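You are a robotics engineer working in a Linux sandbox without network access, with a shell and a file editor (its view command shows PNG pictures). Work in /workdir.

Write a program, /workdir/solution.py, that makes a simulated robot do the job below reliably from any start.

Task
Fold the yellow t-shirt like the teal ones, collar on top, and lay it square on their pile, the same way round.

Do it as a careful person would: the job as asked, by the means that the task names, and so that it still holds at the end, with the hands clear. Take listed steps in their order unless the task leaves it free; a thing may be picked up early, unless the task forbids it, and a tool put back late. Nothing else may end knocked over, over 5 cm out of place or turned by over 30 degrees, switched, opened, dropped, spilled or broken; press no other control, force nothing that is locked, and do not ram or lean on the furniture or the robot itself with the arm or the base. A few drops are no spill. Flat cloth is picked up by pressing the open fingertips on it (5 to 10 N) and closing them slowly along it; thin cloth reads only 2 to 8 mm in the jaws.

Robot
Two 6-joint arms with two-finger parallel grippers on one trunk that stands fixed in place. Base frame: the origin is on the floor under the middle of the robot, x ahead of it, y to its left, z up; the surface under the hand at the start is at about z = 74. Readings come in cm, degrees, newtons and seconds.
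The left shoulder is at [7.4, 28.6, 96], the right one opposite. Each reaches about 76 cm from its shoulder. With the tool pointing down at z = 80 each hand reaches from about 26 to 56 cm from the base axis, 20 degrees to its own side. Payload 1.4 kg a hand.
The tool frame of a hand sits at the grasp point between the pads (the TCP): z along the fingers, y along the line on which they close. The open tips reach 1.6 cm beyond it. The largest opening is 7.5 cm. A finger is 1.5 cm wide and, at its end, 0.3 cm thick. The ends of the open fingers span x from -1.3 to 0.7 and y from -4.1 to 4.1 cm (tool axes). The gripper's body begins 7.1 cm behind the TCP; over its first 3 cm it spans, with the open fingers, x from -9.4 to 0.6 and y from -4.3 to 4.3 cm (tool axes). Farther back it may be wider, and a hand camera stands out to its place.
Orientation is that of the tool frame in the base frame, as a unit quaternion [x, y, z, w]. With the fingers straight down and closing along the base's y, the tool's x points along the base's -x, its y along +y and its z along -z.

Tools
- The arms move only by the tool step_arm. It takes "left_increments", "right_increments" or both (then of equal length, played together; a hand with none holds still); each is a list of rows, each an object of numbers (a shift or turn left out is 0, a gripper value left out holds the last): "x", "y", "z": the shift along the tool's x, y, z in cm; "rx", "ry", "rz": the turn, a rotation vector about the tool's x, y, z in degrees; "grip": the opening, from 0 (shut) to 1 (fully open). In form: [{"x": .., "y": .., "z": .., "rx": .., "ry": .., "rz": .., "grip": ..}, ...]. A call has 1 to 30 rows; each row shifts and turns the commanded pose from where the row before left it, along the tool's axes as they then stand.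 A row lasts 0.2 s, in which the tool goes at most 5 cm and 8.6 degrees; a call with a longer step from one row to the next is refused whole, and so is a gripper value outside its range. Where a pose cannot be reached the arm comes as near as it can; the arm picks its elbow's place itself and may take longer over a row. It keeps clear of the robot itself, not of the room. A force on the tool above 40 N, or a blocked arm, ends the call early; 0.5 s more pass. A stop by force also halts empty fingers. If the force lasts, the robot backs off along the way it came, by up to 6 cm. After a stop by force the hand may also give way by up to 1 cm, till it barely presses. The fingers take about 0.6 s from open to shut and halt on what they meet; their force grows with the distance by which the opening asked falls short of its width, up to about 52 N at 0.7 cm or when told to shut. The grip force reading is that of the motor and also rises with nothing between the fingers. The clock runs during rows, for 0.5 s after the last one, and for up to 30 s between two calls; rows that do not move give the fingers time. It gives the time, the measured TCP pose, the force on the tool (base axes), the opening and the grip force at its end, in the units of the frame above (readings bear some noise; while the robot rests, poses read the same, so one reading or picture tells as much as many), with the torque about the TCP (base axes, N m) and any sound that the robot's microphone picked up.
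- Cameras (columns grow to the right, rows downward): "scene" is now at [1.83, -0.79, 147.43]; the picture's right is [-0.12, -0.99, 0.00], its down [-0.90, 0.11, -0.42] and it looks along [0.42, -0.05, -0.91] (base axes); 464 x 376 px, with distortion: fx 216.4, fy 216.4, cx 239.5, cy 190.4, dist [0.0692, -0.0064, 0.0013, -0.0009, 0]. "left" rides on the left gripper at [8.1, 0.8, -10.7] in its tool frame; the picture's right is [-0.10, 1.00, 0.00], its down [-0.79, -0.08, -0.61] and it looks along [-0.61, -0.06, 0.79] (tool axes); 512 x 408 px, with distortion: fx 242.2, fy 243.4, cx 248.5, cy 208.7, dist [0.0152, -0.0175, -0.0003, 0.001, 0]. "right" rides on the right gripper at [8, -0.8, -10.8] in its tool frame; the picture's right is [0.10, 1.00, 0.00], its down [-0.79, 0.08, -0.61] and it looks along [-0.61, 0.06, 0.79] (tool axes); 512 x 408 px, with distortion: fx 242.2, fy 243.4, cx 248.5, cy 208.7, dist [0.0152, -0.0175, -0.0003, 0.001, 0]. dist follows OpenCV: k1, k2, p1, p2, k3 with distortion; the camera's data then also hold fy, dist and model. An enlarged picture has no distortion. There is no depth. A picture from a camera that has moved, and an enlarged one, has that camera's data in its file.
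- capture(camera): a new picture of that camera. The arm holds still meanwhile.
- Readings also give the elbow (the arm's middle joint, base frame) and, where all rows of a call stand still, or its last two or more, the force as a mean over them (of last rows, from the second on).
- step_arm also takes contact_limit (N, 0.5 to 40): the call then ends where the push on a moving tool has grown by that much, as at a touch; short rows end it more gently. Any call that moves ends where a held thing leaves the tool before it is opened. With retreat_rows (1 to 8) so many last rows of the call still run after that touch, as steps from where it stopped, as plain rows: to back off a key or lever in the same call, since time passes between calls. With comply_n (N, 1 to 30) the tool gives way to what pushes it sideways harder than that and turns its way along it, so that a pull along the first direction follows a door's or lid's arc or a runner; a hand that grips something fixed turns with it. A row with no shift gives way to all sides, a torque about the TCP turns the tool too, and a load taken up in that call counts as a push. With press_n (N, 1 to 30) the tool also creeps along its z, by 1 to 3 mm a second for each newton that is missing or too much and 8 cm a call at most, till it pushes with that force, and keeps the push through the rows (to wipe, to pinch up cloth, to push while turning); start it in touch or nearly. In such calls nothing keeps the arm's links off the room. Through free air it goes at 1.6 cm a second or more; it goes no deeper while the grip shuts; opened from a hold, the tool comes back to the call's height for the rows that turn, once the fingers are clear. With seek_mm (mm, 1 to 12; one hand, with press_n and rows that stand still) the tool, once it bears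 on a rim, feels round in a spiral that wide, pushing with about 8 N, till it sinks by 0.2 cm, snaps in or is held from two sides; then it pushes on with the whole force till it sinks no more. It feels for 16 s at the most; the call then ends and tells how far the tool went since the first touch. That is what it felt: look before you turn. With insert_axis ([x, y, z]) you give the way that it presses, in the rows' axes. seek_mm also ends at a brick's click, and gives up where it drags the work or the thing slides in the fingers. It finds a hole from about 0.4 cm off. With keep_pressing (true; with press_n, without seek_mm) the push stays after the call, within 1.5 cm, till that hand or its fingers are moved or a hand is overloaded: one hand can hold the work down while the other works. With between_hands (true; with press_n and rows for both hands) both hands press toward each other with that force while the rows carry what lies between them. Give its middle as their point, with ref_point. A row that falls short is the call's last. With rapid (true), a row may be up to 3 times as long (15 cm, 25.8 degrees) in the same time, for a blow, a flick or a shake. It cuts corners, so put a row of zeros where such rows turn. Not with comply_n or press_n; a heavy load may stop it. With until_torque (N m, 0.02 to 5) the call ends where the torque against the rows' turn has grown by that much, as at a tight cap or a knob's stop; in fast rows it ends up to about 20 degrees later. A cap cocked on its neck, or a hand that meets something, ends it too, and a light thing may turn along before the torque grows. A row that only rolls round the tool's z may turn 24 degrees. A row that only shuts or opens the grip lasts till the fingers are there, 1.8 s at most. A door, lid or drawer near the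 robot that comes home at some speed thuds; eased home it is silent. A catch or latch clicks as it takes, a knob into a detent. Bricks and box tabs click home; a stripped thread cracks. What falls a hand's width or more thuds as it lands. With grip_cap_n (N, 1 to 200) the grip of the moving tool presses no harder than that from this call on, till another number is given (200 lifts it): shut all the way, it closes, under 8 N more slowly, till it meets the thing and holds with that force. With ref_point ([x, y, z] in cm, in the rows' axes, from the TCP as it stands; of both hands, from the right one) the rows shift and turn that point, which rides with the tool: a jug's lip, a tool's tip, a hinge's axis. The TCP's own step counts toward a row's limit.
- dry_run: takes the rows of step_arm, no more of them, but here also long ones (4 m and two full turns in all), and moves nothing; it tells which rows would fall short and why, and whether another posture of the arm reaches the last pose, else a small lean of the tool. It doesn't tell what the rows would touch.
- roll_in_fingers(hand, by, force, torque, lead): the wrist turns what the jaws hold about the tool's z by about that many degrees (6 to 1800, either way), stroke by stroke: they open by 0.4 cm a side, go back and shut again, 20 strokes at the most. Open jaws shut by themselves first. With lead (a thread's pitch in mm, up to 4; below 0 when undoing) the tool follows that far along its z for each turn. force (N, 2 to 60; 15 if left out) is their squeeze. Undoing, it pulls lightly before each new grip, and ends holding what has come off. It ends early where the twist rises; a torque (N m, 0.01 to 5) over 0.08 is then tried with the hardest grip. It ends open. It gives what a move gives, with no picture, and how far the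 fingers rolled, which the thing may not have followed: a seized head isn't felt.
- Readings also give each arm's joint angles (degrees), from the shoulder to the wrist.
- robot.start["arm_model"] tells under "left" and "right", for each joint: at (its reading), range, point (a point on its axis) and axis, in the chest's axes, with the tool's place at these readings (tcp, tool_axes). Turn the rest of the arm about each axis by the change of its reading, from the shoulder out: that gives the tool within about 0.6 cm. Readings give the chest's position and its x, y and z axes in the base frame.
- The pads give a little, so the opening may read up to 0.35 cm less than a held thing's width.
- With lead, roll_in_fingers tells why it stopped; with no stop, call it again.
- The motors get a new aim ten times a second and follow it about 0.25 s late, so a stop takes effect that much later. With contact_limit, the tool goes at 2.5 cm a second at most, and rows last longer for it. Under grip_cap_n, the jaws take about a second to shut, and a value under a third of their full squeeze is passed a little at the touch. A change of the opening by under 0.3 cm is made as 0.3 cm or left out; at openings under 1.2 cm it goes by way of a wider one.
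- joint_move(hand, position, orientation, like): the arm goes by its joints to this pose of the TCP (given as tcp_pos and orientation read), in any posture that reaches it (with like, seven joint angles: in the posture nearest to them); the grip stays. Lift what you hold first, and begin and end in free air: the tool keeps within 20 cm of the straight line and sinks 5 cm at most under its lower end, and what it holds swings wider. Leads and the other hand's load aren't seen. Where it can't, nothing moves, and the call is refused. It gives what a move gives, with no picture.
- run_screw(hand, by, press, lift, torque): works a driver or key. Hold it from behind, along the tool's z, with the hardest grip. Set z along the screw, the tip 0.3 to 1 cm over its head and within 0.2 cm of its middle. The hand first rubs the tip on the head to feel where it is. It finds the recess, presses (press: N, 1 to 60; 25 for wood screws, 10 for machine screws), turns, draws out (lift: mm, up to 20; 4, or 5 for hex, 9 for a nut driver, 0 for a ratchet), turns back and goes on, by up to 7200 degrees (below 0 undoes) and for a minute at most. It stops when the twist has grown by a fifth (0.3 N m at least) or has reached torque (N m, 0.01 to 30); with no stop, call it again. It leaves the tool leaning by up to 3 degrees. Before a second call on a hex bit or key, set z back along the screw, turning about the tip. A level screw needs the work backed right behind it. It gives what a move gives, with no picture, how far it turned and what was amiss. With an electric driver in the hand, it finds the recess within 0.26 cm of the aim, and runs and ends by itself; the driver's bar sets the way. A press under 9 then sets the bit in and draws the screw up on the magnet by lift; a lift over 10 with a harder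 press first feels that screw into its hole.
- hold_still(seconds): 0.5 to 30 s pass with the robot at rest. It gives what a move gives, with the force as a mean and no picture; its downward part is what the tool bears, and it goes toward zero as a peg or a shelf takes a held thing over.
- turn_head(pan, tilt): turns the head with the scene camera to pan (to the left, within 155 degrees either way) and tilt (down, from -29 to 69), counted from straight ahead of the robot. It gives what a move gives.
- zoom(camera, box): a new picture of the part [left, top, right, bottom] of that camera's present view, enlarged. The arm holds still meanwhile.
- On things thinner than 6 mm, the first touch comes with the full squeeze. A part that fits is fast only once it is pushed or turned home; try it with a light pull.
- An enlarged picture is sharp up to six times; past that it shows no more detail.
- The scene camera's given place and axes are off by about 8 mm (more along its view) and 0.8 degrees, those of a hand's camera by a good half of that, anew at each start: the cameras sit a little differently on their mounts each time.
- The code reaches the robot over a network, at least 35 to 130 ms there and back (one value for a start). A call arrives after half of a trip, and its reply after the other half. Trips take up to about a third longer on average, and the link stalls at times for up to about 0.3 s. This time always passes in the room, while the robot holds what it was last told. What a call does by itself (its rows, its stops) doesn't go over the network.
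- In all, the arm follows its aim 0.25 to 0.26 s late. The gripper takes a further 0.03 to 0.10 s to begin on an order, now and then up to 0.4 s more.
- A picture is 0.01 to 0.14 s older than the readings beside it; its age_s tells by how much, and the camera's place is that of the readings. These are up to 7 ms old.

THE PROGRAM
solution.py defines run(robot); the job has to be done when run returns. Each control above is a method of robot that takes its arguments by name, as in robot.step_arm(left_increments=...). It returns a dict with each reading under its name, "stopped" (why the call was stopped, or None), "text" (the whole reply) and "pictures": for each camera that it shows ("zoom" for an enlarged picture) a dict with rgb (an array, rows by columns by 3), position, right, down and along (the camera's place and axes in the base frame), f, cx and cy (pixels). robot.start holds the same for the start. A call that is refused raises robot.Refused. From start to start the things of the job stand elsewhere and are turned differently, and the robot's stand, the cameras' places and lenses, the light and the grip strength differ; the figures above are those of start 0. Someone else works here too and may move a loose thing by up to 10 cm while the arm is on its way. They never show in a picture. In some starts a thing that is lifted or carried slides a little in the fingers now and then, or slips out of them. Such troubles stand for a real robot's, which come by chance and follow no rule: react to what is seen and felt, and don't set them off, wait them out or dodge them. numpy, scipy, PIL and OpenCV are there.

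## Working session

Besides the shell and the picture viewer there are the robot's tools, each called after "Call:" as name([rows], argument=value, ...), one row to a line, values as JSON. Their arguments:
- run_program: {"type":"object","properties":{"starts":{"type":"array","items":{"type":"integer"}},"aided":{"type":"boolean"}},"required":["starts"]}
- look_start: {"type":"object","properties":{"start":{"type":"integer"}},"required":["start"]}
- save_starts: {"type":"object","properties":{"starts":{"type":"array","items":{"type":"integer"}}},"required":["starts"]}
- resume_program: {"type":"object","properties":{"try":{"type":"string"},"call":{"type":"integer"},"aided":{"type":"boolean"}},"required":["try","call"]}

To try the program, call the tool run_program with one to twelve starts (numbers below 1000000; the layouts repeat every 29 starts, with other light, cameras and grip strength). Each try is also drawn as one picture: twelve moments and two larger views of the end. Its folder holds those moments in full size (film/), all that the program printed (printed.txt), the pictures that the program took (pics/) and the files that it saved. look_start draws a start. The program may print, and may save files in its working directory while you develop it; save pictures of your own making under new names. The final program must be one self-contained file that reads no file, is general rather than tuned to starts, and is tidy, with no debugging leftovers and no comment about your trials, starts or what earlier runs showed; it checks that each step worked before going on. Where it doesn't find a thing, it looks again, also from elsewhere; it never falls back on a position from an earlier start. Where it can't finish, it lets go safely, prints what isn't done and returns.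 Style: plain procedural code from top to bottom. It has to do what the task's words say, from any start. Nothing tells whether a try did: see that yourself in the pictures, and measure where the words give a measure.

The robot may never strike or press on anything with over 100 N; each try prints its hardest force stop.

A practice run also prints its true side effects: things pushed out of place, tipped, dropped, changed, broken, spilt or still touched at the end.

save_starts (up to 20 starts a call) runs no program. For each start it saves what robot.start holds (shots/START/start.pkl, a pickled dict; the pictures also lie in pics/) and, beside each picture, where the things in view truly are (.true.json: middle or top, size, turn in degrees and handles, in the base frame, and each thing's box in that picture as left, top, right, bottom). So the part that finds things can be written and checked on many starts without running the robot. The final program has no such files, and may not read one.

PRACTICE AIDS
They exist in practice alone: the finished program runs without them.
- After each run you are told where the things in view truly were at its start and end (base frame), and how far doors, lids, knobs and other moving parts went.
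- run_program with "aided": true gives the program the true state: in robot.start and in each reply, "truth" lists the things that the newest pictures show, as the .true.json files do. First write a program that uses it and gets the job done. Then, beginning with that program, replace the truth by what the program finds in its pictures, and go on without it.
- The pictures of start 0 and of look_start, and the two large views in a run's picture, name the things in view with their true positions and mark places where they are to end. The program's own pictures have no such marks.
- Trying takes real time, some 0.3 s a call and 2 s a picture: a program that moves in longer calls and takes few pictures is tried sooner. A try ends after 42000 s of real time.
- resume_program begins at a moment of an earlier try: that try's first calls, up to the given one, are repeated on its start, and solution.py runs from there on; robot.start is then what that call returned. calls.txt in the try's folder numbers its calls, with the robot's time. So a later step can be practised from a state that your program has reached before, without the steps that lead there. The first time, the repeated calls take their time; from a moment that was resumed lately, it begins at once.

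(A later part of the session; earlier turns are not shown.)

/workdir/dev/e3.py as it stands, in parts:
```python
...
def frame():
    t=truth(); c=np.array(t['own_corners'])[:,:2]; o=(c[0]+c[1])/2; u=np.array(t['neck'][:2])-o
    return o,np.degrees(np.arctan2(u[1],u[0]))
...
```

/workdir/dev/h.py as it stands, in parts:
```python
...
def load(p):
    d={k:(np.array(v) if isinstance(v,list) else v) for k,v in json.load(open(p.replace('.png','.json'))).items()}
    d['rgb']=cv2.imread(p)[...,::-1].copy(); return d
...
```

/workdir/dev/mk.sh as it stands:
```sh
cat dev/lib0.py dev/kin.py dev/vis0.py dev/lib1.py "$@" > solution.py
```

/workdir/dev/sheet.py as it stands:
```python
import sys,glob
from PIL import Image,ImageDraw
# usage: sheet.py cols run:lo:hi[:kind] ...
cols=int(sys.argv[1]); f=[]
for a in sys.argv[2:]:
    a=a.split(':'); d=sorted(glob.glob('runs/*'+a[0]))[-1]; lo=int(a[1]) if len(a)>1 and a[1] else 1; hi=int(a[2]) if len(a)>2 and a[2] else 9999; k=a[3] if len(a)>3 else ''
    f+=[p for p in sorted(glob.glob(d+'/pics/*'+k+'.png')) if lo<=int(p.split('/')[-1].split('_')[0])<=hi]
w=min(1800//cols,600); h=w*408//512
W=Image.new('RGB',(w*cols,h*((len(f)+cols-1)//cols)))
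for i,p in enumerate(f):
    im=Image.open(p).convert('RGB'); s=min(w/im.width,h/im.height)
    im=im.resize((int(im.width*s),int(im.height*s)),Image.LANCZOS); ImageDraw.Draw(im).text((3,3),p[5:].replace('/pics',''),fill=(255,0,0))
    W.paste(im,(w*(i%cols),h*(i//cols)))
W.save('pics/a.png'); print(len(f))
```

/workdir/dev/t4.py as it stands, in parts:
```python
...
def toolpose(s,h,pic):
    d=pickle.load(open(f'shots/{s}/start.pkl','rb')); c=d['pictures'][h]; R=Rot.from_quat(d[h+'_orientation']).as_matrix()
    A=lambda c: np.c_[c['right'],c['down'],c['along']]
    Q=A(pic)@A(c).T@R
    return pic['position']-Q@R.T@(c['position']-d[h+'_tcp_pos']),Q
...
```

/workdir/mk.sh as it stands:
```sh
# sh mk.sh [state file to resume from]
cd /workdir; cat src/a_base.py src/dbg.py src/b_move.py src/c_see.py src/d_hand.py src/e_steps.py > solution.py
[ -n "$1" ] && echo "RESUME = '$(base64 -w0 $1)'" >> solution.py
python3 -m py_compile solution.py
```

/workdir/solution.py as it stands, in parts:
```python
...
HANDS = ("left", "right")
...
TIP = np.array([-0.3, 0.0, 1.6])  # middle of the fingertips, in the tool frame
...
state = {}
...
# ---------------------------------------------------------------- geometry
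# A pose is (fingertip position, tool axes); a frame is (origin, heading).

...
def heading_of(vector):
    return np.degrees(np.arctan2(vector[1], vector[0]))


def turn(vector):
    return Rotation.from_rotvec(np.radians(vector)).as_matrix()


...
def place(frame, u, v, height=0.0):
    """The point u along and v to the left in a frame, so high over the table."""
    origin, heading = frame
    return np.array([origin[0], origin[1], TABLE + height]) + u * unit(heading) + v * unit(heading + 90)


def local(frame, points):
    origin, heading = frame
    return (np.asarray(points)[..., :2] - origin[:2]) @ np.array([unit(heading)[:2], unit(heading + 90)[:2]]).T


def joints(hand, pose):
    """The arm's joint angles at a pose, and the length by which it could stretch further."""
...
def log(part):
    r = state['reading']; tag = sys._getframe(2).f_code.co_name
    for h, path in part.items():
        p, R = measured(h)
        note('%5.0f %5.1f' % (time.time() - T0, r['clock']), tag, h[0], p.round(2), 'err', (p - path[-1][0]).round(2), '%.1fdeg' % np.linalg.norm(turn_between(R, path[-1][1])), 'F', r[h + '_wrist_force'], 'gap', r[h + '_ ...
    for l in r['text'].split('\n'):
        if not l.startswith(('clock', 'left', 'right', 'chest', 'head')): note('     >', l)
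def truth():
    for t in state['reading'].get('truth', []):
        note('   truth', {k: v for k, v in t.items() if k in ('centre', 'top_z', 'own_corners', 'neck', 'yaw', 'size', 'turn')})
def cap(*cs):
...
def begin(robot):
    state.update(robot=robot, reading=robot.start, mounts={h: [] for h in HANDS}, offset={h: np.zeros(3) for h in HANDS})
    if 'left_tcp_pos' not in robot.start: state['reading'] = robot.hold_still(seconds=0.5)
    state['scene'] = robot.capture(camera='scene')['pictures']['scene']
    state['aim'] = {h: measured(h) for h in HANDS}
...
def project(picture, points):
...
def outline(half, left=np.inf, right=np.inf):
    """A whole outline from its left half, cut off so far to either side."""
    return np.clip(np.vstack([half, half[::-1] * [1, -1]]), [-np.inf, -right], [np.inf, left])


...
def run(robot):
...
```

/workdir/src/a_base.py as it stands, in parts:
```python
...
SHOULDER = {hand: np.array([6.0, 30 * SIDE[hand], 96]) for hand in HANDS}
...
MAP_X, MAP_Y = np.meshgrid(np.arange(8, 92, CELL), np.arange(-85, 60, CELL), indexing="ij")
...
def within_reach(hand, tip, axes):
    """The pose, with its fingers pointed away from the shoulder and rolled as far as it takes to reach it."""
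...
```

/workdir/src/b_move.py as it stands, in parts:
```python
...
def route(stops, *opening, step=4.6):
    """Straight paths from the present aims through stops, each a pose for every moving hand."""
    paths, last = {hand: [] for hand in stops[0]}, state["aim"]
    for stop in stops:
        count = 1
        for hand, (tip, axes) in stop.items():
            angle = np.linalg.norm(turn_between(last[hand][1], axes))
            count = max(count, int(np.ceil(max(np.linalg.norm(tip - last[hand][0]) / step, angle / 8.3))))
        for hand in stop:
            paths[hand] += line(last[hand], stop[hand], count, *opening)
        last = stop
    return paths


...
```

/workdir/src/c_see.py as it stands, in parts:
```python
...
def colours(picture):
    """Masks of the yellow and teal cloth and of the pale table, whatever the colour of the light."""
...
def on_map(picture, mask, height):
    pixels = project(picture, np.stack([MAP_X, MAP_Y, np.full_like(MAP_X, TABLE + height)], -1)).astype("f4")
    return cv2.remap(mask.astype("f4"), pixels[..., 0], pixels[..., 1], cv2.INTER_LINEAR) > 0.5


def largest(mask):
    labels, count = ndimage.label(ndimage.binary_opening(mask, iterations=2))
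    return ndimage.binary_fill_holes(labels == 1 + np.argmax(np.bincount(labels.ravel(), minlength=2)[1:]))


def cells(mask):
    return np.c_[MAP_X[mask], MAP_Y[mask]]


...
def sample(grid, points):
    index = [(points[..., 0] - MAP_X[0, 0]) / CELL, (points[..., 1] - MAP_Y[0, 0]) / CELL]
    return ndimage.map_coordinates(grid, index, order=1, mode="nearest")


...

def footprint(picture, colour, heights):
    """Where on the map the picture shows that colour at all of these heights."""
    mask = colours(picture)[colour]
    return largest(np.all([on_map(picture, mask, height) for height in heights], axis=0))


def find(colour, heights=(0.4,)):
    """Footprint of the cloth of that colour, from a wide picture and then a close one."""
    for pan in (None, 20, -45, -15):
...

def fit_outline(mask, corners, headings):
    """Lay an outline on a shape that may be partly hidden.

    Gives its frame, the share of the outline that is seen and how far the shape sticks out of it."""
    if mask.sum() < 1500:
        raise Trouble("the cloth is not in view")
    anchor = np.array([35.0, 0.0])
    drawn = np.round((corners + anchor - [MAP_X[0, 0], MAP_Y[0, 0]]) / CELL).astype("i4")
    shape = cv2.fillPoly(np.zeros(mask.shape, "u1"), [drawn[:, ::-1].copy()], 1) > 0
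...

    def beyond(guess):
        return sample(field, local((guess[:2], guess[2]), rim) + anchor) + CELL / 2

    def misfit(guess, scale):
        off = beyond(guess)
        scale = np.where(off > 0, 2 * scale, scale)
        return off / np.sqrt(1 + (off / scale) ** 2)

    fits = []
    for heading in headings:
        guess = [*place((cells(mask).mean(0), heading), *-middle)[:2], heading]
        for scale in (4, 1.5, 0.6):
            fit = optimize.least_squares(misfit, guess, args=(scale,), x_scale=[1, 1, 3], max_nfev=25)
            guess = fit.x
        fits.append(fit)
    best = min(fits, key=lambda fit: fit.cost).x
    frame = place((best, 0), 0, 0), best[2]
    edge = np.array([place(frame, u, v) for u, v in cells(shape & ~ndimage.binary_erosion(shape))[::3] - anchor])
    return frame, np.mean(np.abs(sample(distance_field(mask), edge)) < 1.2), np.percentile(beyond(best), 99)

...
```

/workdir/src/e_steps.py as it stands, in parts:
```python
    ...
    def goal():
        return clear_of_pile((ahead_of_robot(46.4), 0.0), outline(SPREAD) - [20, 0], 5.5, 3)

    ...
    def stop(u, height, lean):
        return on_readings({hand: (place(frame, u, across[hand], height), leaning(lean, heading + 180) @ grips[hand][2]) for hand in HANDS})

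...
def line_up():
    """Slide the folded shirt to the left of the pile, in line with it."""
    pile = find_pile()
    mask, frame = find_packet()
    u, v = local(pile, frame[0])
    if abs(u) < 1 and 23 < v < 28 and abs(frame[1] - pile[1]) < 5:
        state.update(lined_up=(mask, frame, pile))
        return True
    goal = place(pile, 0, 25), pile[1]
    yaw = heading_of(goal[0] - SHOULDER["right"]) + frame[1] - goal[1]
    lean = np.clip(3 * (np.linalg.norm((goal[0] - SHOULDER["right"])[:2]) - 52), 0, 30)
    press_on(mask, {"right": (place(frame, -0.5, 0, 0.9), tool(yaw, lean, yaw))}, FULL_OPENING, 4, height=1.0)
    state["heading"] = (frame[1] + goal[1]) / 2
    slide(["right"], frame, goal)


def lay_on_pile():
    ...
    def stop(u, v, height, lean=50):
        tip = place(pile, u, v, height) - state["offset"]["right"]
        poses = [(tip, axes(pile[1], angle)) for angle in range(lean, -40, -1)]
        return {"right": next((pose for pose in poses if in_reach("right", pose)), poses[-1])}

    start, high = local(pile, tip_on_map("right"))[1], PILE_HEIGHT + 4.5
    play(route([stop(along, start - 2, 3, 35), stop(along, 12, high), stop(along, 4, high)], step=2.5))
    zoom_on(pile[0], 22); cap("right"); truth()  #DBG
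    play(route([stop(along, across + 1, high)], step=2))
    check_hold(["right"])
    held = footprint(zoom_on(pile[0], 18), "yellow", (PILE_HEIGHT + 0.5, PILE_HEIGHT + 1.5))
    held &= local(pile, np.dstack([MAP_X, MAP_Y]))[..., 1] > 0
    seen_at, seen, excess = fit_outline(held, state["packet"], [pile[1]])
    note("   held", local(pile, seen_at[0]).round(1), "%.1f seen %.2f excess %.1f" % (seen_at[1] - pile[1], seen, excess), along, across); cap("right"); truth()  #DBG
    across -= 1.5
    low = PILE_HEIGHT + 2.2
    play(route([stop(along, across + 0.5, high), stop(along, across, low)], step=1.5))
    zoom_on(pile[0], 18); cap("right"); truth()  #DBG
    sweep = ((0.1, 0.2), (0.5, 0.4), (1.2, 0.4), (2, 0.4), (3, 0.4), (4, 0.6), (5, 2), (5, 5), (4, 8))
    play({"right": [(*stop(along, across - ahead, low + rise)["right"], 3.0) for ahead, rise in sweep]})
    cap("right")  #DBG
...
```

```bash
cd /workdir; cat > dev/mock.py <<'E'
import sys,os,json,pickle,importlib,time
sys.path.insert(0,'/workdir'); os.makedirs('/tmp/mock',exist_ok=True); os.chdir('/tmp/mock')
import numpy as np, cv2
import solution as S
from solution import Rotation,unit,place,local,turn,TIP,HANDS,heading_of
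def shot(s):
    st=pickle.load(open(f'/workdir/shots/{s}/start.pkl','rb'))
    tj=json.load(open(f'/workdir/shots/{s}/pics/000_scene.true.json')); tj=tj if isinstance(tj,list) else tj.get('things',tj)
    pile=[(np.array(t['centre']),t['yaw']+90) for t in tj if 'size' in t and t['centre'][2]>76]
    y=[t for t in tj if 'neck' in t][0]; o=np.mean(y['own_corners'][:2],0)
    return st,(o,heading_of(np.array(y['neck'])-o)),pile[0] if pile else shot(s+29)[2]
class Mock:
    class Refused(Exception): pass
    def __init__(m,s):
        m.start,m.frame,m.pile=shot(s); m.stage=0; m.clock=0; m.warn={}
        m.p={h:np.array(m.start[h+'_tcp_pos']) for h in HANDS}; m.R={h:Rotation.from_quat(m.start[h+'_orientation']).as_matrix() for h in HANDS}
        m.gap={h:7.5 for h in HANDS}; m.held=False; m.scene=m.start['pictures']['scene']; m.poly=S.outline(S.SPREAD); m.z=(.3,.4)
        m.cam={h:{k:m.R[h].T@(np.array(m.start['pictures'][h][k])-(m.p[h] if k=='position' else 0)) for k in('position','right','down','along')} for h in HANDS}
    def tip(m,h): return m.p[h]+m.R[h]@TIP
    def reply(m):
        r=dict(clock=m.clock,stopped=None,text='')
        for h in HANDS: r.update({h+'_tcp_pos':list(m.p[h]),h+'_orientation':list(Rotation.from_matrix(m.R[h]).as_quat()),h+'_wrist_force':[0,0,0],h+'_finger_gap':max(m.gap[h],.3),h+'_finger_force':0})
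        return r
    def turn_head(m,**k): return m.reply()
    def hold_still(m,**k): return m.reply()
    def dry_run(m,**k): return dict(text='ok')
    def step_arm(m,left_increments=None,right_increments=None,**k):
        rows={h:r for h,r in zip(HANDS,(left_increments,right_increments)) if r}; n={len(r) for r in rows.values()}; assert len(n)==1 and max(n)<=30
        who=[f.f_code.co_name for f in(sys._getframe(2),sys._getframe(3))]
        h0=list(rows)[0]; t0,R0=m.tip(h0),m.R[h0]; m.clock+=.6+.2*max(n)
        for h,rs in rows.items():
            for r in rs:
                d=np.array([r.get(a,0) for a in'xyz']); w=np.array([r.get('r'+a,0) for a in'xyz'])
                assert np.linalg.norm(d)<5 and np.linalg.norm(w)<8.6,(who,d,w)
                m.p[h]=m.p[h]+m.R[h]@d; m.R[h]=m.R[h]@turn(w); m.gap[h]=r.get('grip',m.gap[h]/7.5)*7.5
                j,sl=S.joints(h,(m.tip(h),m.R[h]))
                if sl<.2 or abs(j[5])>118 or abs(j[3])>88 or j[2]>175: m.warn[(*who,h,'reach')]=(j.round(),round(sl,1))
                c=m.p[h]+m.R[h]@m.cam[h]['position']
                if c[0]<18.6 and c[2]<90 and abs(c[1])<46: m.warn[(*who,h,'plate')]=c.round(1)
        if 'press_n' in k and m.gap[h0]>1:
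            Q=m.R[h0]@R0.T; a=heading_of(Q[:,0]); m.frame=(m.tip(h0)+turn([0,0,a])@(m.frame[0]-t0),m.frame[1]+a)
        elif 'press_n' in k: m.held=True; m.grab=local(m.frame,m.tip(h0))
        elif m.held:
            if m.stage==2 and len(m.poly)>4:
                m.frame=(place(m.frame,38,0),m.frame[1]+180); m.poly=np.array([(-5,9),(19,9),(19,-9),(-5,-9)])
            if m.stage==3 and m.gap[h0]<1:
                m.frame=(place((m.tip(h0),m.frame[1]),*-m.grab),m.frame[1]); m.z=(4.5,5.5)
            if m.gap[h0]>1:
                m.held=False; m.stage+=1
                if m.stage==1: m.poly=S.outline(S.SPREAD,9)
                if m.stage==2: m.poly=S.outline(S.SPREAD,9,9)
                if m.stage==3: m.poly=S.outline(S.FOLDED); m.frame=(place(m.frame,10,0),m.frame[1]); m.z=(.5,1.5)
        return m.reply()
    def draw(m,p,plate=True):
        p=dict(p); im=np.full(p['rgb'].shape,(220,195,165),'u1')
        for fr,poly,zs,col in((m.pile,S.outline(S.FOLDED),(1.5,3),(70,120,120)),(m.frame,m.poly,m.z,(190,130,40)),(([0,0],0),np.array([(5,55),(19.5,55),(19.5,-55),(5,-55)]),(0,)*plate,(50,50,50))):
            poly=np.vstack([np.linspace(a,b,8) for a,b in zip(poly,np.roll(poly,-1,0))])
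            for z in zs: cv2.fillPoly(im,[(S.project(p,[place(fr,u,v,z) for u,v in poly])*16).clip(-1e6,1e6).astype('i4')],col,shift=4)
        p['rgb']=im; return p
    def capture(m,camera):
        if camera=='scene': return dict(pictures=dict(scene=m.draw(m.scene)))
        p=dict(m.start['pictures'][camera]); p.update({k:m.R[camera]@v+(m.p[camera] if k=='position' else 0) for k,v in m.cam[camera].items()})
        p['rgb']=np.full(p['rgb'].shape,200,'u1'); return dict(pictures={camera:p})
    def zoom(m,camera,box):
        p={k:v for k,v in m.scene.items() if k not in('dist','fy')}; k=464/max(box[2]-box[0],box[3]-box[1])
        p.update(f=p['f']*k,cx=(p['cx']-box[0])*k,cy=(p['cy']-box[1])*k,rgb=np.zeros((int((box[3]-box[1])*k),int((box[2]-box[0])*k),3),'u1'))
        return dict(pictures=dict(zoom=m.draw(p)))
if hasattr(S,'note'):
    S.note=(print if '-v' in sys.argv else lambda *a:None); S.keep=lambda *a,**k:None; S.cap=lambda *a:None
for s in [int(a) for a in sys.argv[1:] if a!='-v'] or range(29):
    m=Mock(s); S.state.clear(); t=time.process_time(); S.run(m)
    print(s,'stage',m.stage,'clock %.0f cpu %.1f'%(m.clock,time.process_time()-t),local(m.pile,m.frame[0]).round(1),round(m.frame[1]-m.pile[1],1),m.warn or '')
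E
python3 dev/mock.py 12 -v 2>&1 | cut -c1-150 | grep -v " err " | tail -70
```

```text
== fold_right_side at 34.2
   after [27.   0.2 74. ] 0.0 seen 0.69 excess 12.7
   before [27.   0.2 74. ] 0.1 seen 1.00 excess 0.2
     > 
     > 
     > 
     > 
     > 
     > 
     > 
== fold_right_side at 54.0
   after [26.9  0.2 74. ] 0.2 seen 1.00 excess 0.1
== turn_round at 54.0
   strip [26.9  0.2 74. ] 0.2 seen 1.00 excess 0.1
     > 
     > 
     > 
     > 
     > 
     > 
== turn_round at 67.8
   strip [45.1 19.5 74. ] -93.5 seen 1.00 excess 0.1
     > 
     > 
     > 
     > 
     > 
     > 
== turn_round at 81.4
   strip [66.5 -1.2 74. ] -183.3 seen 1.00 excess 0.2
== fold_in_half at 81.4
   half [27.1  1.1 74. ] -3.2 length 39.6 width 18.2
     > 
     > 
     > 
     > 
     > 
   hem 20.6
     > 
     > 
     > 
== fold_in_half at 98.8
   half [29.   1.1 74. ] -3.1 length 19.4 width 17.6
== line_up at 98.8
     > 
   pile [ 32.3 -47.6  74. ] 4.0 seen 1.00 excess 0.1
   packet [38.2  0.6 74. ] -2.8 seen 1.00 excess 0.1
     > 
     > 
     > 
     > 
     > 
== line_up at 113.0
     > 
   pile [ 32.3 -47.6  74. ] 4.0 seen 1.00 excess 0.1
   packet [ 30.4 -23.2  74. ] 4.0 seen 1.00 excess 0.1
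== lay_on_pile at 115.4
     > 
     > 
     > 
     > 
     > 
     > 
   held [0.1 8.6] -0.6 seen 0.49 excess 1.3 -0.5999999999999982 -5.000000000000055
     > 
     > 
     > 
     > 
   laid [ 0.  -1.5] -0.1 seen 1.00 excess 0.2
12 stage 4 clock 133 cpu 5.8 [ 0.4 -1.5] -0.3 {('park', 'turn_round', 'left', 'reach'): (array([ 26.,  73.,  14.,  83.,  76., -66.]), np.float64(-0.5)
```

```bash
cd /workdir; sed -i "s/r=dict(clock=m.clock,stopped=None,text='')/r=dict(clock=m.clock,stopped=None,text='clock')/" dev/mock.py; python3 dev/mock.py 2>&1 | sed 's/np.float64//g; s/array//g' | cut -c1-420
```

```text
0 stage 4 clock 135 cpu 5.9 [ 0.5 -1.6] -0.7 {('park', 'turn_round', 'left', 'reach'): (([ 26.,  73.,  14.,  83.,  76., -66.]), (-0.5))}
1 stage 4 clock 134 cpu 6.0 [ 0.4 -1.6] -0.3 {('park', 'turn_round', 'left', 'reach'): (([ 26.,  73.,  14.,  83.,  76., -66.]), (-0.5)), ('park', 'fold_in_half', 'right', 'reach'): (([ 21.,  66.,  31.,  88.,  60., -65.]), (0.6))}
2 stage 4 clock 133 cpu 6.2 [ 0.5 -1.4] -0.2 {('park', 'turn_round', 'left', 'reach'): (([ 26.,  73.,  14.,  83.,  76., -66.]), (-0.5))}
3 stage 4 clock 134 cpu 6.2 [ 0.5 -1.5] -0.8 {('park', 'turn_round', 'left', 'reach'): (([ 26.,  73.,  14.,  83.,  76., -66.]), (-0.5))}
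4 stage 4 clock 133 cpu 6.3 [ 0.4 -1.5] 0.5 {('park', 'turn_round', 'left', 'reach'): (([ 26.,  73.,  14.,  83.,  76., -66.]), (-0.5))}
5 stage 4 clock 133 cpu 6.1 [ 0.4 -1.6] 0.3 {('park', 'turn_round', 'left', 'reach'): (([ 26.,  73.,  14.,  83.,  76., -66.]), (-0.5))}
6 stage 4 clock 133 cpu 6.2 [ 0.3 -1.4] 1.3 {('park', 'turn_round', 'left', 'reach'): (([ 26.,  73.,  14.,  83.,  76., -66.]), (-0.5))}
7 stage 4 clock 132 cpu 6.1 [ 0.4 -1.4] 0.6 {('park', 'turn_round', 'left', 'reach'): (([ 26.,  73.,  14.,  83.,  76., -66.]), (-0.5))}
8 stage 4 clock 136 cpu 6.2 [ 0.5 -1.5] -1.2 {('park', 'turn_round', 'left', 'reach'): (([ 26.,  73.,  14.,  83.,  76., -66.]), (-0.5)), ('park', 'find_pile', 'right', 'reach'): (([23., 73., 14., 86., 90.,  0.]), (-0.5))}
9 stage 4 clock 134 cpu 6.3 [ 0.3 -1.4] -0.6 {('park', 'turn_round', 'left', 'reach'): (([ 26.,  73.,  14.,  83.,  76., -66.]), (-0.5)), ('park', 'fold_in_half', 'right', 'reach'): (([ 21.,  66.,  31.,  88.,  59., -65.]), (0.6))}
line_up: the folded shirt has lost its shape
line_up: the folded shirt has lost its shape
line_up: the folded shirt has lost its shape
not done: line_up
10 stage 3 clock 141 cpu 8.0 [-3.7 25. ] 1.1 {('park', 'turn_round', 'left', 'reach'): (([ 26.,  73.,  14.,  83.,  76., -66.]), (-0.5)), ('slide', 'line_up', 'right', 'plate'): ([ 16.8, -27.4,  87.8])}
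11 stage 4 clock 135 cpu 5.3 [ 0.4 -1.5] 0.4 {('park', 'turn_round', 'left', 'reach'): (([ 26.,  73.,  14.,  83.,  76., -66.]), (-0.5)), ('park', 'fold_in_half', 'right', 'reach'): (([ 21.,  66.,  31.,  88.,  60., -65.]), (0.6))}
12 stage 4 clock 133 cpu 6.9 [ 0.4 -1.5] -0.3 {('park', 'turn_round', 'left', 'reach'): (([ 26.,  73.,  14.,  83.,  76., -66.]), (-0.5))}
13 stage 4 clock 135 cpu 7.1 [ 0.5 -1.6] 0.5 {('park', 'turn_round', 'left', 'reach'): (([ 26.,  73.,  14.,  83.,  76., -66.]), (-0.5)), ('park', 'fold_in_half', 'right', 'reach'): (([ 21.,  66.,  31.,  88.,  60., -65.]), (0.6)), ('slide', 'line_up', 'right', 'plate'): ([ 17. , -29.5,  87.8])}
14 stage 4 clock 135 cpu 6.8 [ 0.6 -1.6] -0.3 {('park', 'turn_round', 'left', 'reach'): (([ 26.,  73.,  14.,  83.,  76., -66.]), (-0.5)), ('slide', 'line_up', 'right', 'plate'): ([ 17.7, -31.3,  87.8])}
15 stage 4 clock 134 cpu 5.6 [ 0.4 -1.5] 0.2 {('park', 'turn_round', 'left', 'reach'): (([ 26.,  73.,  14.,  83.,  76., -66.]), (-0.5))}
16 stage 4 clock 138 cpu 4.6 [ 0.5 -1.5] -0.8 {('park', 'turn_round', 'left', 'reach'): (([ 23.,  73.,  14.,  87.,  76., -69.]), (-0.7)), ('park', 'fold_in_half', 'left', 'reach'): (([ 19.,  64.,  34.,  89.,  62., -75.]), (0.8)), ('park', 'find_pile', 'right', 'reach'): (([18., 74., 14., 74., 90.,  1.]), (-0.4))}
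17 stage 4 clock 134 cpu 4.6 [ 0.4 -1.6] 0.2 {('park', 'turn_round', 'left', 'reach'): (([ 26.,  73.,  14.,  83.,  76., -66.]), (-0.5))}
18 stage 4 clock 134 cpu 4.4 [ 0.4 -1.7] 0.1 {('park', 'turn_round', 'left', 'reach'): (([ 26.,  73.,  14.,  83.,  76., -66.]), (-0.5)), ('park', 'fold_in_half', 'right', 'reach'): (([ 21.,  66.,  31.,  88.,  60., -65.]), (0.6))}
19 stage 4 clock 133 cpu 4.3 [ 0.4 -1.3] 0.0 {('park', 'turn_round', 'left', 'reach'): (([ 26.,  73.,  14.,  83.,  76., -66.]), (-0.5))}
20 stage 4 clock 137 cpu 5.2 [ 0.4 -1.5] -0.7 {('park', 'turn_round', 'left', 'reach'): (([ 26.,  73.,  14.,  83.,  76., -66.]), (-0.5))}
21 stage 4 clock 134 cpu 6.4 [ 0.6 -1.5] -0.1 {('park', 'turn_round', 'left', 'reach'): (([ 26.,  73.,  14.,  83.,  76., -66.]), (-0.5)), ('park', 'fold_in_half', 'right', 'reach'): (([ 21.,  66.,  31.,  88.,  60., -65.]), (0.6)), ('slide', 'line_up', 'right', 'plate'): ([ 18.1, -29.3,  87.8])}
22 stage 4 clock 134 cpu 5.4 [ 0.4 -1.4] 0.1 {('park', 'turn_round', 'left', 'reach'): (([ 26.,  73.,  14.,  83.,  76., -66.]), (-0.5)), ('park', 'fold_in_half', 'right', 'reach'): (([ 21.,  66.,  31.,  88.,  60., -65.]), (0.6))}
23 stage 4 clock 133 cpu 4.5 [ 0.4 -1.5] 0.3 {('park', 'turn_round', 'left', 'reach'): (([ 26.,  73.,  14.,  83.,  76., -66.]), (-0.5))}
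24 stage 4 clock 134 cpu 5.2 [ 0.4 -1.4] 0.2 {('park', 'turn_round', 'left', 'reach'): (([ 26.,  73.,  14.,  83.,  76., -66.]), (-0.5)), ('park', 'fold_in_half', 'right', 'reach'): (([ 21.,  66.,  31.,  88.,  59., -65.]), (0.6))}
25 stage 4 clock 133 cpu 4.7 [ 0.4 -1.5] 0.5 {('park', 'turn_round', 'left', 'reach'): (([ 26.,  73.,  14.,  83.,  76., -66.]), (-0.5))}
26 stage 4 clock 134 cpu 6.0 [ 2.7 -1.6] -0.9 {('park', 'turn_round', 'left', 'reach'): (([ 26.,  73.,  14.,  83.,  76., -66.]), (-0.5))}
27 stage 4 clock 134 cpu 6.6 [ 0.5 -1.4] 0.5 {('park', 'turn_round', 'left', 'reach'): (([ 26.,  73.,  14.,  83.,  76., -66.]), (-0.5)), ('slide', 'line_up', 'right', 'plate'): ([ 16.8, -28.8,  87.8])}
28 stage 4 clock 133 cpu 6.4 [ 0.4 -1.5] -0.3 {('park', 'turn_round', 'left', 'reach'): (([ 26.,  73.,  14.,  83.,  76., -66.]), (-0.5))}
```

```bash
cd /workdir; cat > dev/ed.py <<'E'
def sub(f,a,b,n=1):
    p='/workdir/src/'+f+'.py'; s=open(p).read(); assert s.count(a)>=1,(f,a); open(p,'w').write(s.replace(a,b) if n==0 else s.replace(a,b,n))
def func(f,name,new):
    import re
    p='/workdir/src/'+f+'.py'; s=open(p).read(); a=s.index('def '+name+'('); m=re.search(r'\n\n\n(?=\S)',s[a:]); b=a+m.start() if m else len(s.rstrip())
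    open(p,'w').write(s[:a]+new.strip('\n')+s[b:])
E
python3 - <<'E'
exec(open('/workdir/dev/ed.py').read())
sub('b_move','''        count = 1
''','''        stop, count = {hand: within_reach(hand, *pose) for hand, pose in stop.items()}, 1
''')
func('c_see','footprint','''
def footprint(picture, colour, heights):
    """Where on the map the picture shows that colour at all of these heights; notes what the robot hides."""
    masks = colours(picture)
    dark = ndimage.binary_opening(~np.any(list(masks.values()), axis=0), iterations=8)
    state["hidden"] = ndimage.binary_dilation(on_map(picture, dark, heights[0]) | on_map(picture, dark, heights[-1]), iterations=4)
    return largest(np.all([on_map(picture, masks[colour], height) for height in heights], axis=0))
''')
sub('c_see','''def fit_outline(mask, corners, headings):''','''def fit_outline(mask, corners, headings, origin=None):''')
sub('c_see','''[::2]

    def beyond''','''[::2]
    weight = 1 - 0.8 * sample(state["hidden"].astype(float), rim)

    def beyond''')
sub('c_see','''        return off / np.sqrt(1 + (off / scale) ** 2)''','''        return np.where(off > 0, 1, weight) * off / np.sqrt(1 + (off / scale) ** 2)''')
sub('c_see','''        guess = [*place((cells(mask).mean(0), heading), *-middle)[:2], heading]
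        for scale in (4, 1.5, 0.6):''','''        guess = [*(place((cells(mask).mean(0), heading), *-middle) if origin is None else origin)[:2], heading]
        for scale in (4, 1.5, 0.6):''')
sub('e_steps','''    held &= local(pile, np.dstack([MAP_X, MAP_Y]))[..., 1] > 0
    seen_at, seen, excess = fit_outline(held, state["packet"], [pile[1]])''','''    leftward = local(pile, np.dstack([MAP_X, MAP_Y]))[..., 1]
    state["hidden"] |= leftward < 1
    seen_at, seen, excess = fit_outline(held & (leftward > 0), state["packet"], [pile[1]], pile[0])''')
sub('e_steps','''np.clip(3 * (np.linalg.norm((goal[0] - SHOULDER["right"])[:2]) - 52), 0, 30)''','''np.interp(goal[0][0], [24, 32, 46, 60], [-18, 0, 0, 25])''')
E
sh mk.sh; python3 dev/mock.py 6 10 13 16 26 27 2>&1 | sed 's/np.float64//g; s/array//g' | cut -c1-420; python3 dev/mock.py 26 -v | grep held
```

```text
6 stage 4 clock 133 cpu 8.6 [ 0.3 -1.4] 1.3 
10 stage 4 clock 133 cpu 8.5 [ 0.5 -1.5] 0.6 
13 stage 4 clock 135 cpu 8.6 [ 0.5 -1.6] 0.7 
16 stage 4 clock 138 cpu 6.5 [ 0.5 -1.6] -0.6 
26 stage 4 clock 135 cpu 6.4 [ 0.4 -1.5] 0.2 
27 stage 4 clock 134 cpu 6.4 [ 0.6 -1.5] 0.5 
   held [-0.3  1.7] -4.1 seen 0.42 excess 0.1 -0.6000000000000119 -4.999999999999965
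```

Call:
run_program(starts=[6,26], aided=true)

```text
start 6: the program crashed; ended at 27 s after 30 calls; force stops 0; side effects: none; picture: runs/023_start6/film.png
truly, at the start (base frame, cm): yellow t-shirt middle [50.0, -5.0, 74.2], its own corners (two of the hem, then the upper outer ends) [[27.2, -16.3, 74.2], [32.3, 13.3, 74.2], [63.9, 16.0, 74.3], [56.0, -29.4, 74.3]], the middle of its top edge [67.7, -8.1, 74.2], 100% lying open; folded teal t-shirt middle [44.4, -46.3, 77.0], turned -61.0 degrees; folded teal t-shirt middle [43.5, -46.2, 75.0], turned -63.0 degrees
truly, at the end (base frame, cm): yellow t-shirt middle [47.5, -1.3, 74.2], its own corners (two of the hem, then the upper outer ends) [[27.0, -15.5, 74.2], [27.9, 14.5, 74.2], [58.9, 21.1, 74.2], [55.8, -24.8, 74.2]], the middle of its top edge [65.3, -2.4, 74.2], 100% lying open
fold_left_side: stopped in row 21 (right hand): the arm was blocked; the commanded pose is now the measured one
Traceback (most recent call last):
  File "solution.py", line 812, in run
    if step():
       ~~~~^^
  File "solution.py", line 652, in fold_left_side
    return fold_side(1)
  File "solution.py", line 631, in fold_side
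    pinch(mask, grips, 3.4, 2.5, via=[{sleeve: pose(24, 24, 12, 20), hem: pose(6, -6, 12, 110)}])
    ~~~~~^^^^^^^^^^^^^^^^^^^^^^^^^^^^^^^^^^^^^^^^^^^^^^^^^^^^^^^^^^^^^^^^^^^^^^^^^^^^^^^^^^^^^^^^
  File "solution.py", line 548, in pinch
    press_on(mask, spots, opening, 7, **options)
    ~~~~~~~~^^^^^^^^^^^^^^^^^^^^^^^^^^^^^^^^^^^^
  File "solution.py", line 513, in press_on
    play(route([on_readings(stop) for stop in (*via, shifted(spots, 4.5 * UP))], opening))
    ~~~~^^^^^^^^^^^^^^^^^^^^^^^^^^^^^^^^^^^^^^^^^^^^^^^^^^^^^^^^^^^^^^^^^^^^^^^^^^^^^^^^^^
  File "solution.py", line 203, in play
    raise Trouble(fault)
<run_path>.Trouble: stopped in row 21 (right hand): the arm was blocked; the commanded pose is now the measured one

During handling of the above exception, another exception occurred:

Traceback (most recent call last):
  File "solution.py", line 817, in run
    let_go()
    ~~~~~~^^
  File "solution.py", line 795, in let_go
    play({hand: [(tip + rise * UP, axes, 3.0) for rise in (0.3, 0.5, 0.7, 3, 6)] for hand, (tip, axes) in aims().items()})
    ~~~~^^^^^^^^^^^^^^^^^^^^^^^^^^^^^^^^^^^^^^^^^^^^^^^^^^^^^^^^^^^^^^^^^^^^^^^^^^^^^^^^^^^^^^^^^^^^^^^^^^^^^^^^^^^^^^^^^^
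  File "solution.py", line 203, in play
    raise Trouble(fault)
<run_path>.Trouble: the left hand fell short of its aim

start 26: the program ran to its end; ended at 153 s after 159 calls; force stops 0; side effects: child tee is still touched; picture: runs/023_start26/film.png
truly, at the start (base frame, cm): yellow t-shirt middle [40.6, 8.9, 74.2], its own corners (two of the hem, then the upper outer ends) [[23.8, -10.2, 74.2], [17.3, 19.2, 74.2], [45.5, 33.6, 74.3], [55.4, -11.4, 74.3]], the middle of its top edge [58.1, 12.8, 74.2], 100% lying open; folded teal t-shirt middle [26.3, -28.8, 77.0], turned -87.0 degrees; folded teal t-shirt middle [25.7, -28.3, 75.0], turned -90.0 degrees
truly, at the end (base frame, cm): yellow t-shirt middle [24.6, -28.8, 79.3], its own corners (two of the hem, then the upper outer ends) [[32.9, -18.0, 77.5], [34.2, -33.3, 79.3], [26.0, -24.9, 79.7], [26.9, -28.8, 79.1]], the middle of its top edge [33.0, -29.8, 78.7], 28% lying open; folded teal t-shirt middle [26.5, -30.1, 77.0], turned -87.0 degrees; folded teal t-shirt middle [25.7, -28.6, 75.0], turned -89.0 degrees
```

```bash
cd /workdir; ls runs | tail -5; grep -v "'size'" runs/023_start6/log.txt | cut -c1-200 | tail -32; python3 dev/sheet.py 5 023_start6
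```

```text
018_start12
019_start12
020_start12
023_start26
023_start6
   truth {'centre': [50.0, -5.0, 74.2], 'top_z': 74.8, 'own_corners': [[27.2, -16.3, 74.2], [32.3, 13.3, 74.2], [63.9, 16.0, 74.3], [56.0, -29.4, 74.3]], 'neck': [67.7, -8.1, 74.2]}
   35   9.2 press_on l [47.86  7.5  78.64] err [-0.04  0.08 -0.06] 0.3deg F [-2.5, 1.7, 0.7] gap 3.01 0.0 
   35   9.2 press_on r [ 43.46 -16.12  78.93] err [-0.31  0.1   0.23] 0.1deg F [-2.7, -0.3, 1.1] gap 3.04 0.1 
   locate left [ 2.    0.49  0.46  0.67 -0.25 -2.53] share 1.00 177 [ 0.2  -0.04  0.15]
   locate right [ 1.56 -0.74  0.14 -1.1   0.52 -4.54] share 1.00 130 [-0.28  0.09 -0.23]
   47  11.0 press_on l [45.87  6.87 74.9 ] err [-0.03 -0.08  0.14] 0.3deg F [1.3, -1.1, -0.5] gap 3.01 0.0 
   47  11.0 press_on r [ 42.31 -15.56  74.75] err [ 0.1  -0.09 -0.  ] 0.3deg F [-0.4, -0.7, 1.3] gap 3.04 0.0 
   70  12.2 press_on l [45.95  6.8  74.59] err [ 0.05 -0.15 -0.17] 0.3deg F [-1.8, 0.8, 6.3] gap 3.01 0.1 
   70  12.2 press_on r [ 42.29 -15.52  74.61] err [ 0.08 -0.05 -0.14] 0.3deg F [-1.6, -1.3, 5.8] gap 3.04 0.0 
  130  14.6 slide l [42.21 10.32 74.65] err [ 1.6  -1.34  0.26] 4.2deg F [2.8, -2.4, 9.4] gap 3.01 0.0 
  130  14.6 slide r [ 41.53 -11.24  74.69] err [ 0.13 -0.33  0.23] 0.5deg F [0.7, -0.3, 5.0] gap 3.04 0.1 
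  163  15.7 slide l [40.69 11.42 78.99] err [-0.12 -0.08  0.53] 0.6deg F [-0.3, 0.3, -1.2] gap 3.01 0.0 
  163  15.7 slide r [ 41.38 -11.19  79.52] err [-0.04 -0.3   0.16] 0.5deg F [-0.7, -1.4, 0.1] gap 3.04 0.0 
  171  17.9 park l [33.07 33.18 91.33] err [0.07 0.18 0.33] 0.4deg F [-0.7, -0.5, -1.0] gap 3.01 0.0 
  171  17.9 park r [ 33.11 -29.01  90.87] err [ 0.11 -0.01 -0.13] 0.3deg F [2.1, 0.3, 0.2] gap 3.04 0.1 
== square_up at 17.9
   flat [28.6 -0.2 74. ] -3.4 seen 1.00 excess 0.4
   truth {'centre': [47.5, -1.3, 74.2], 'top_z': 75.0, 'own_corners': [[27.0, -15.5, 74.2], [27.9, 14.5, 74.2], [58.9, 21.1, 74.2], [55.8, -24.8, 74.2]], 'neck': [65.3, -2.4, 74.2]}
== fold_left_side at 17.9
   after [28.5 -0.2 74. ] -3.5 seen 0.72 excess 13.6
   truth {'centre': [47.5, -1.3, 74.2], 'top_z': 75.0, 'own_corners': [[27.0, -15.5, 74.2], [27.9, 14.5, 74.2], [58.9, 21.1, 74.2], [55.8, -24.8, 74.2]], 'neck': [65.3, -2.4, 74.2]}
   before [28.5 -0.1 74. ] -3.7 seen 1.00 excess 0.5
  204  24.1 press_on l [55.92 19.92 79.19] err [-0.27  0.43  0.49] 0.9deg F [-1.2, 0.8, 0.7] gap 3.41 0.1 stopped in row 21 (right hand): the arm was blocked; the commanded pose is now the measured on
  204  24.1 press_on r [30.06 12.67 79.16] err [-0.02 -1.51  0.46] 4.4deg F [1.0, 2.6, 0.2] gap 3.44 0.1 stopped in row 21 (right hand): the arm was blocked; the commanded pose is now the measured one
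     > the right forearm leant on something, up to 10 N
     > stops so far: 1
     > stopped in row 21 (right hand): the arm was blocked; the commanded pose is now the measured one
TROUBLE fold_left_side stopped in row 21 (right hand): the arm was blocked; the commanded pose is now the measured one
  225  26.8 let_go l [56.01 19.96 82.33] err [ 0.1   0.04 -2.88] 0.5deg F [-2.4, 1.1, -0.7] gap 3.01 0.1 
  225  26.8 let_go r [29.75 12.01 79.53] err [-0.31 -0.64 -5.62] 1.3deg F [1.0, -0.7, 0.0] gap 3.04 0.1 
     > the left upper arm leant on something, up to 5 N
     > stops so far: 1
18
```

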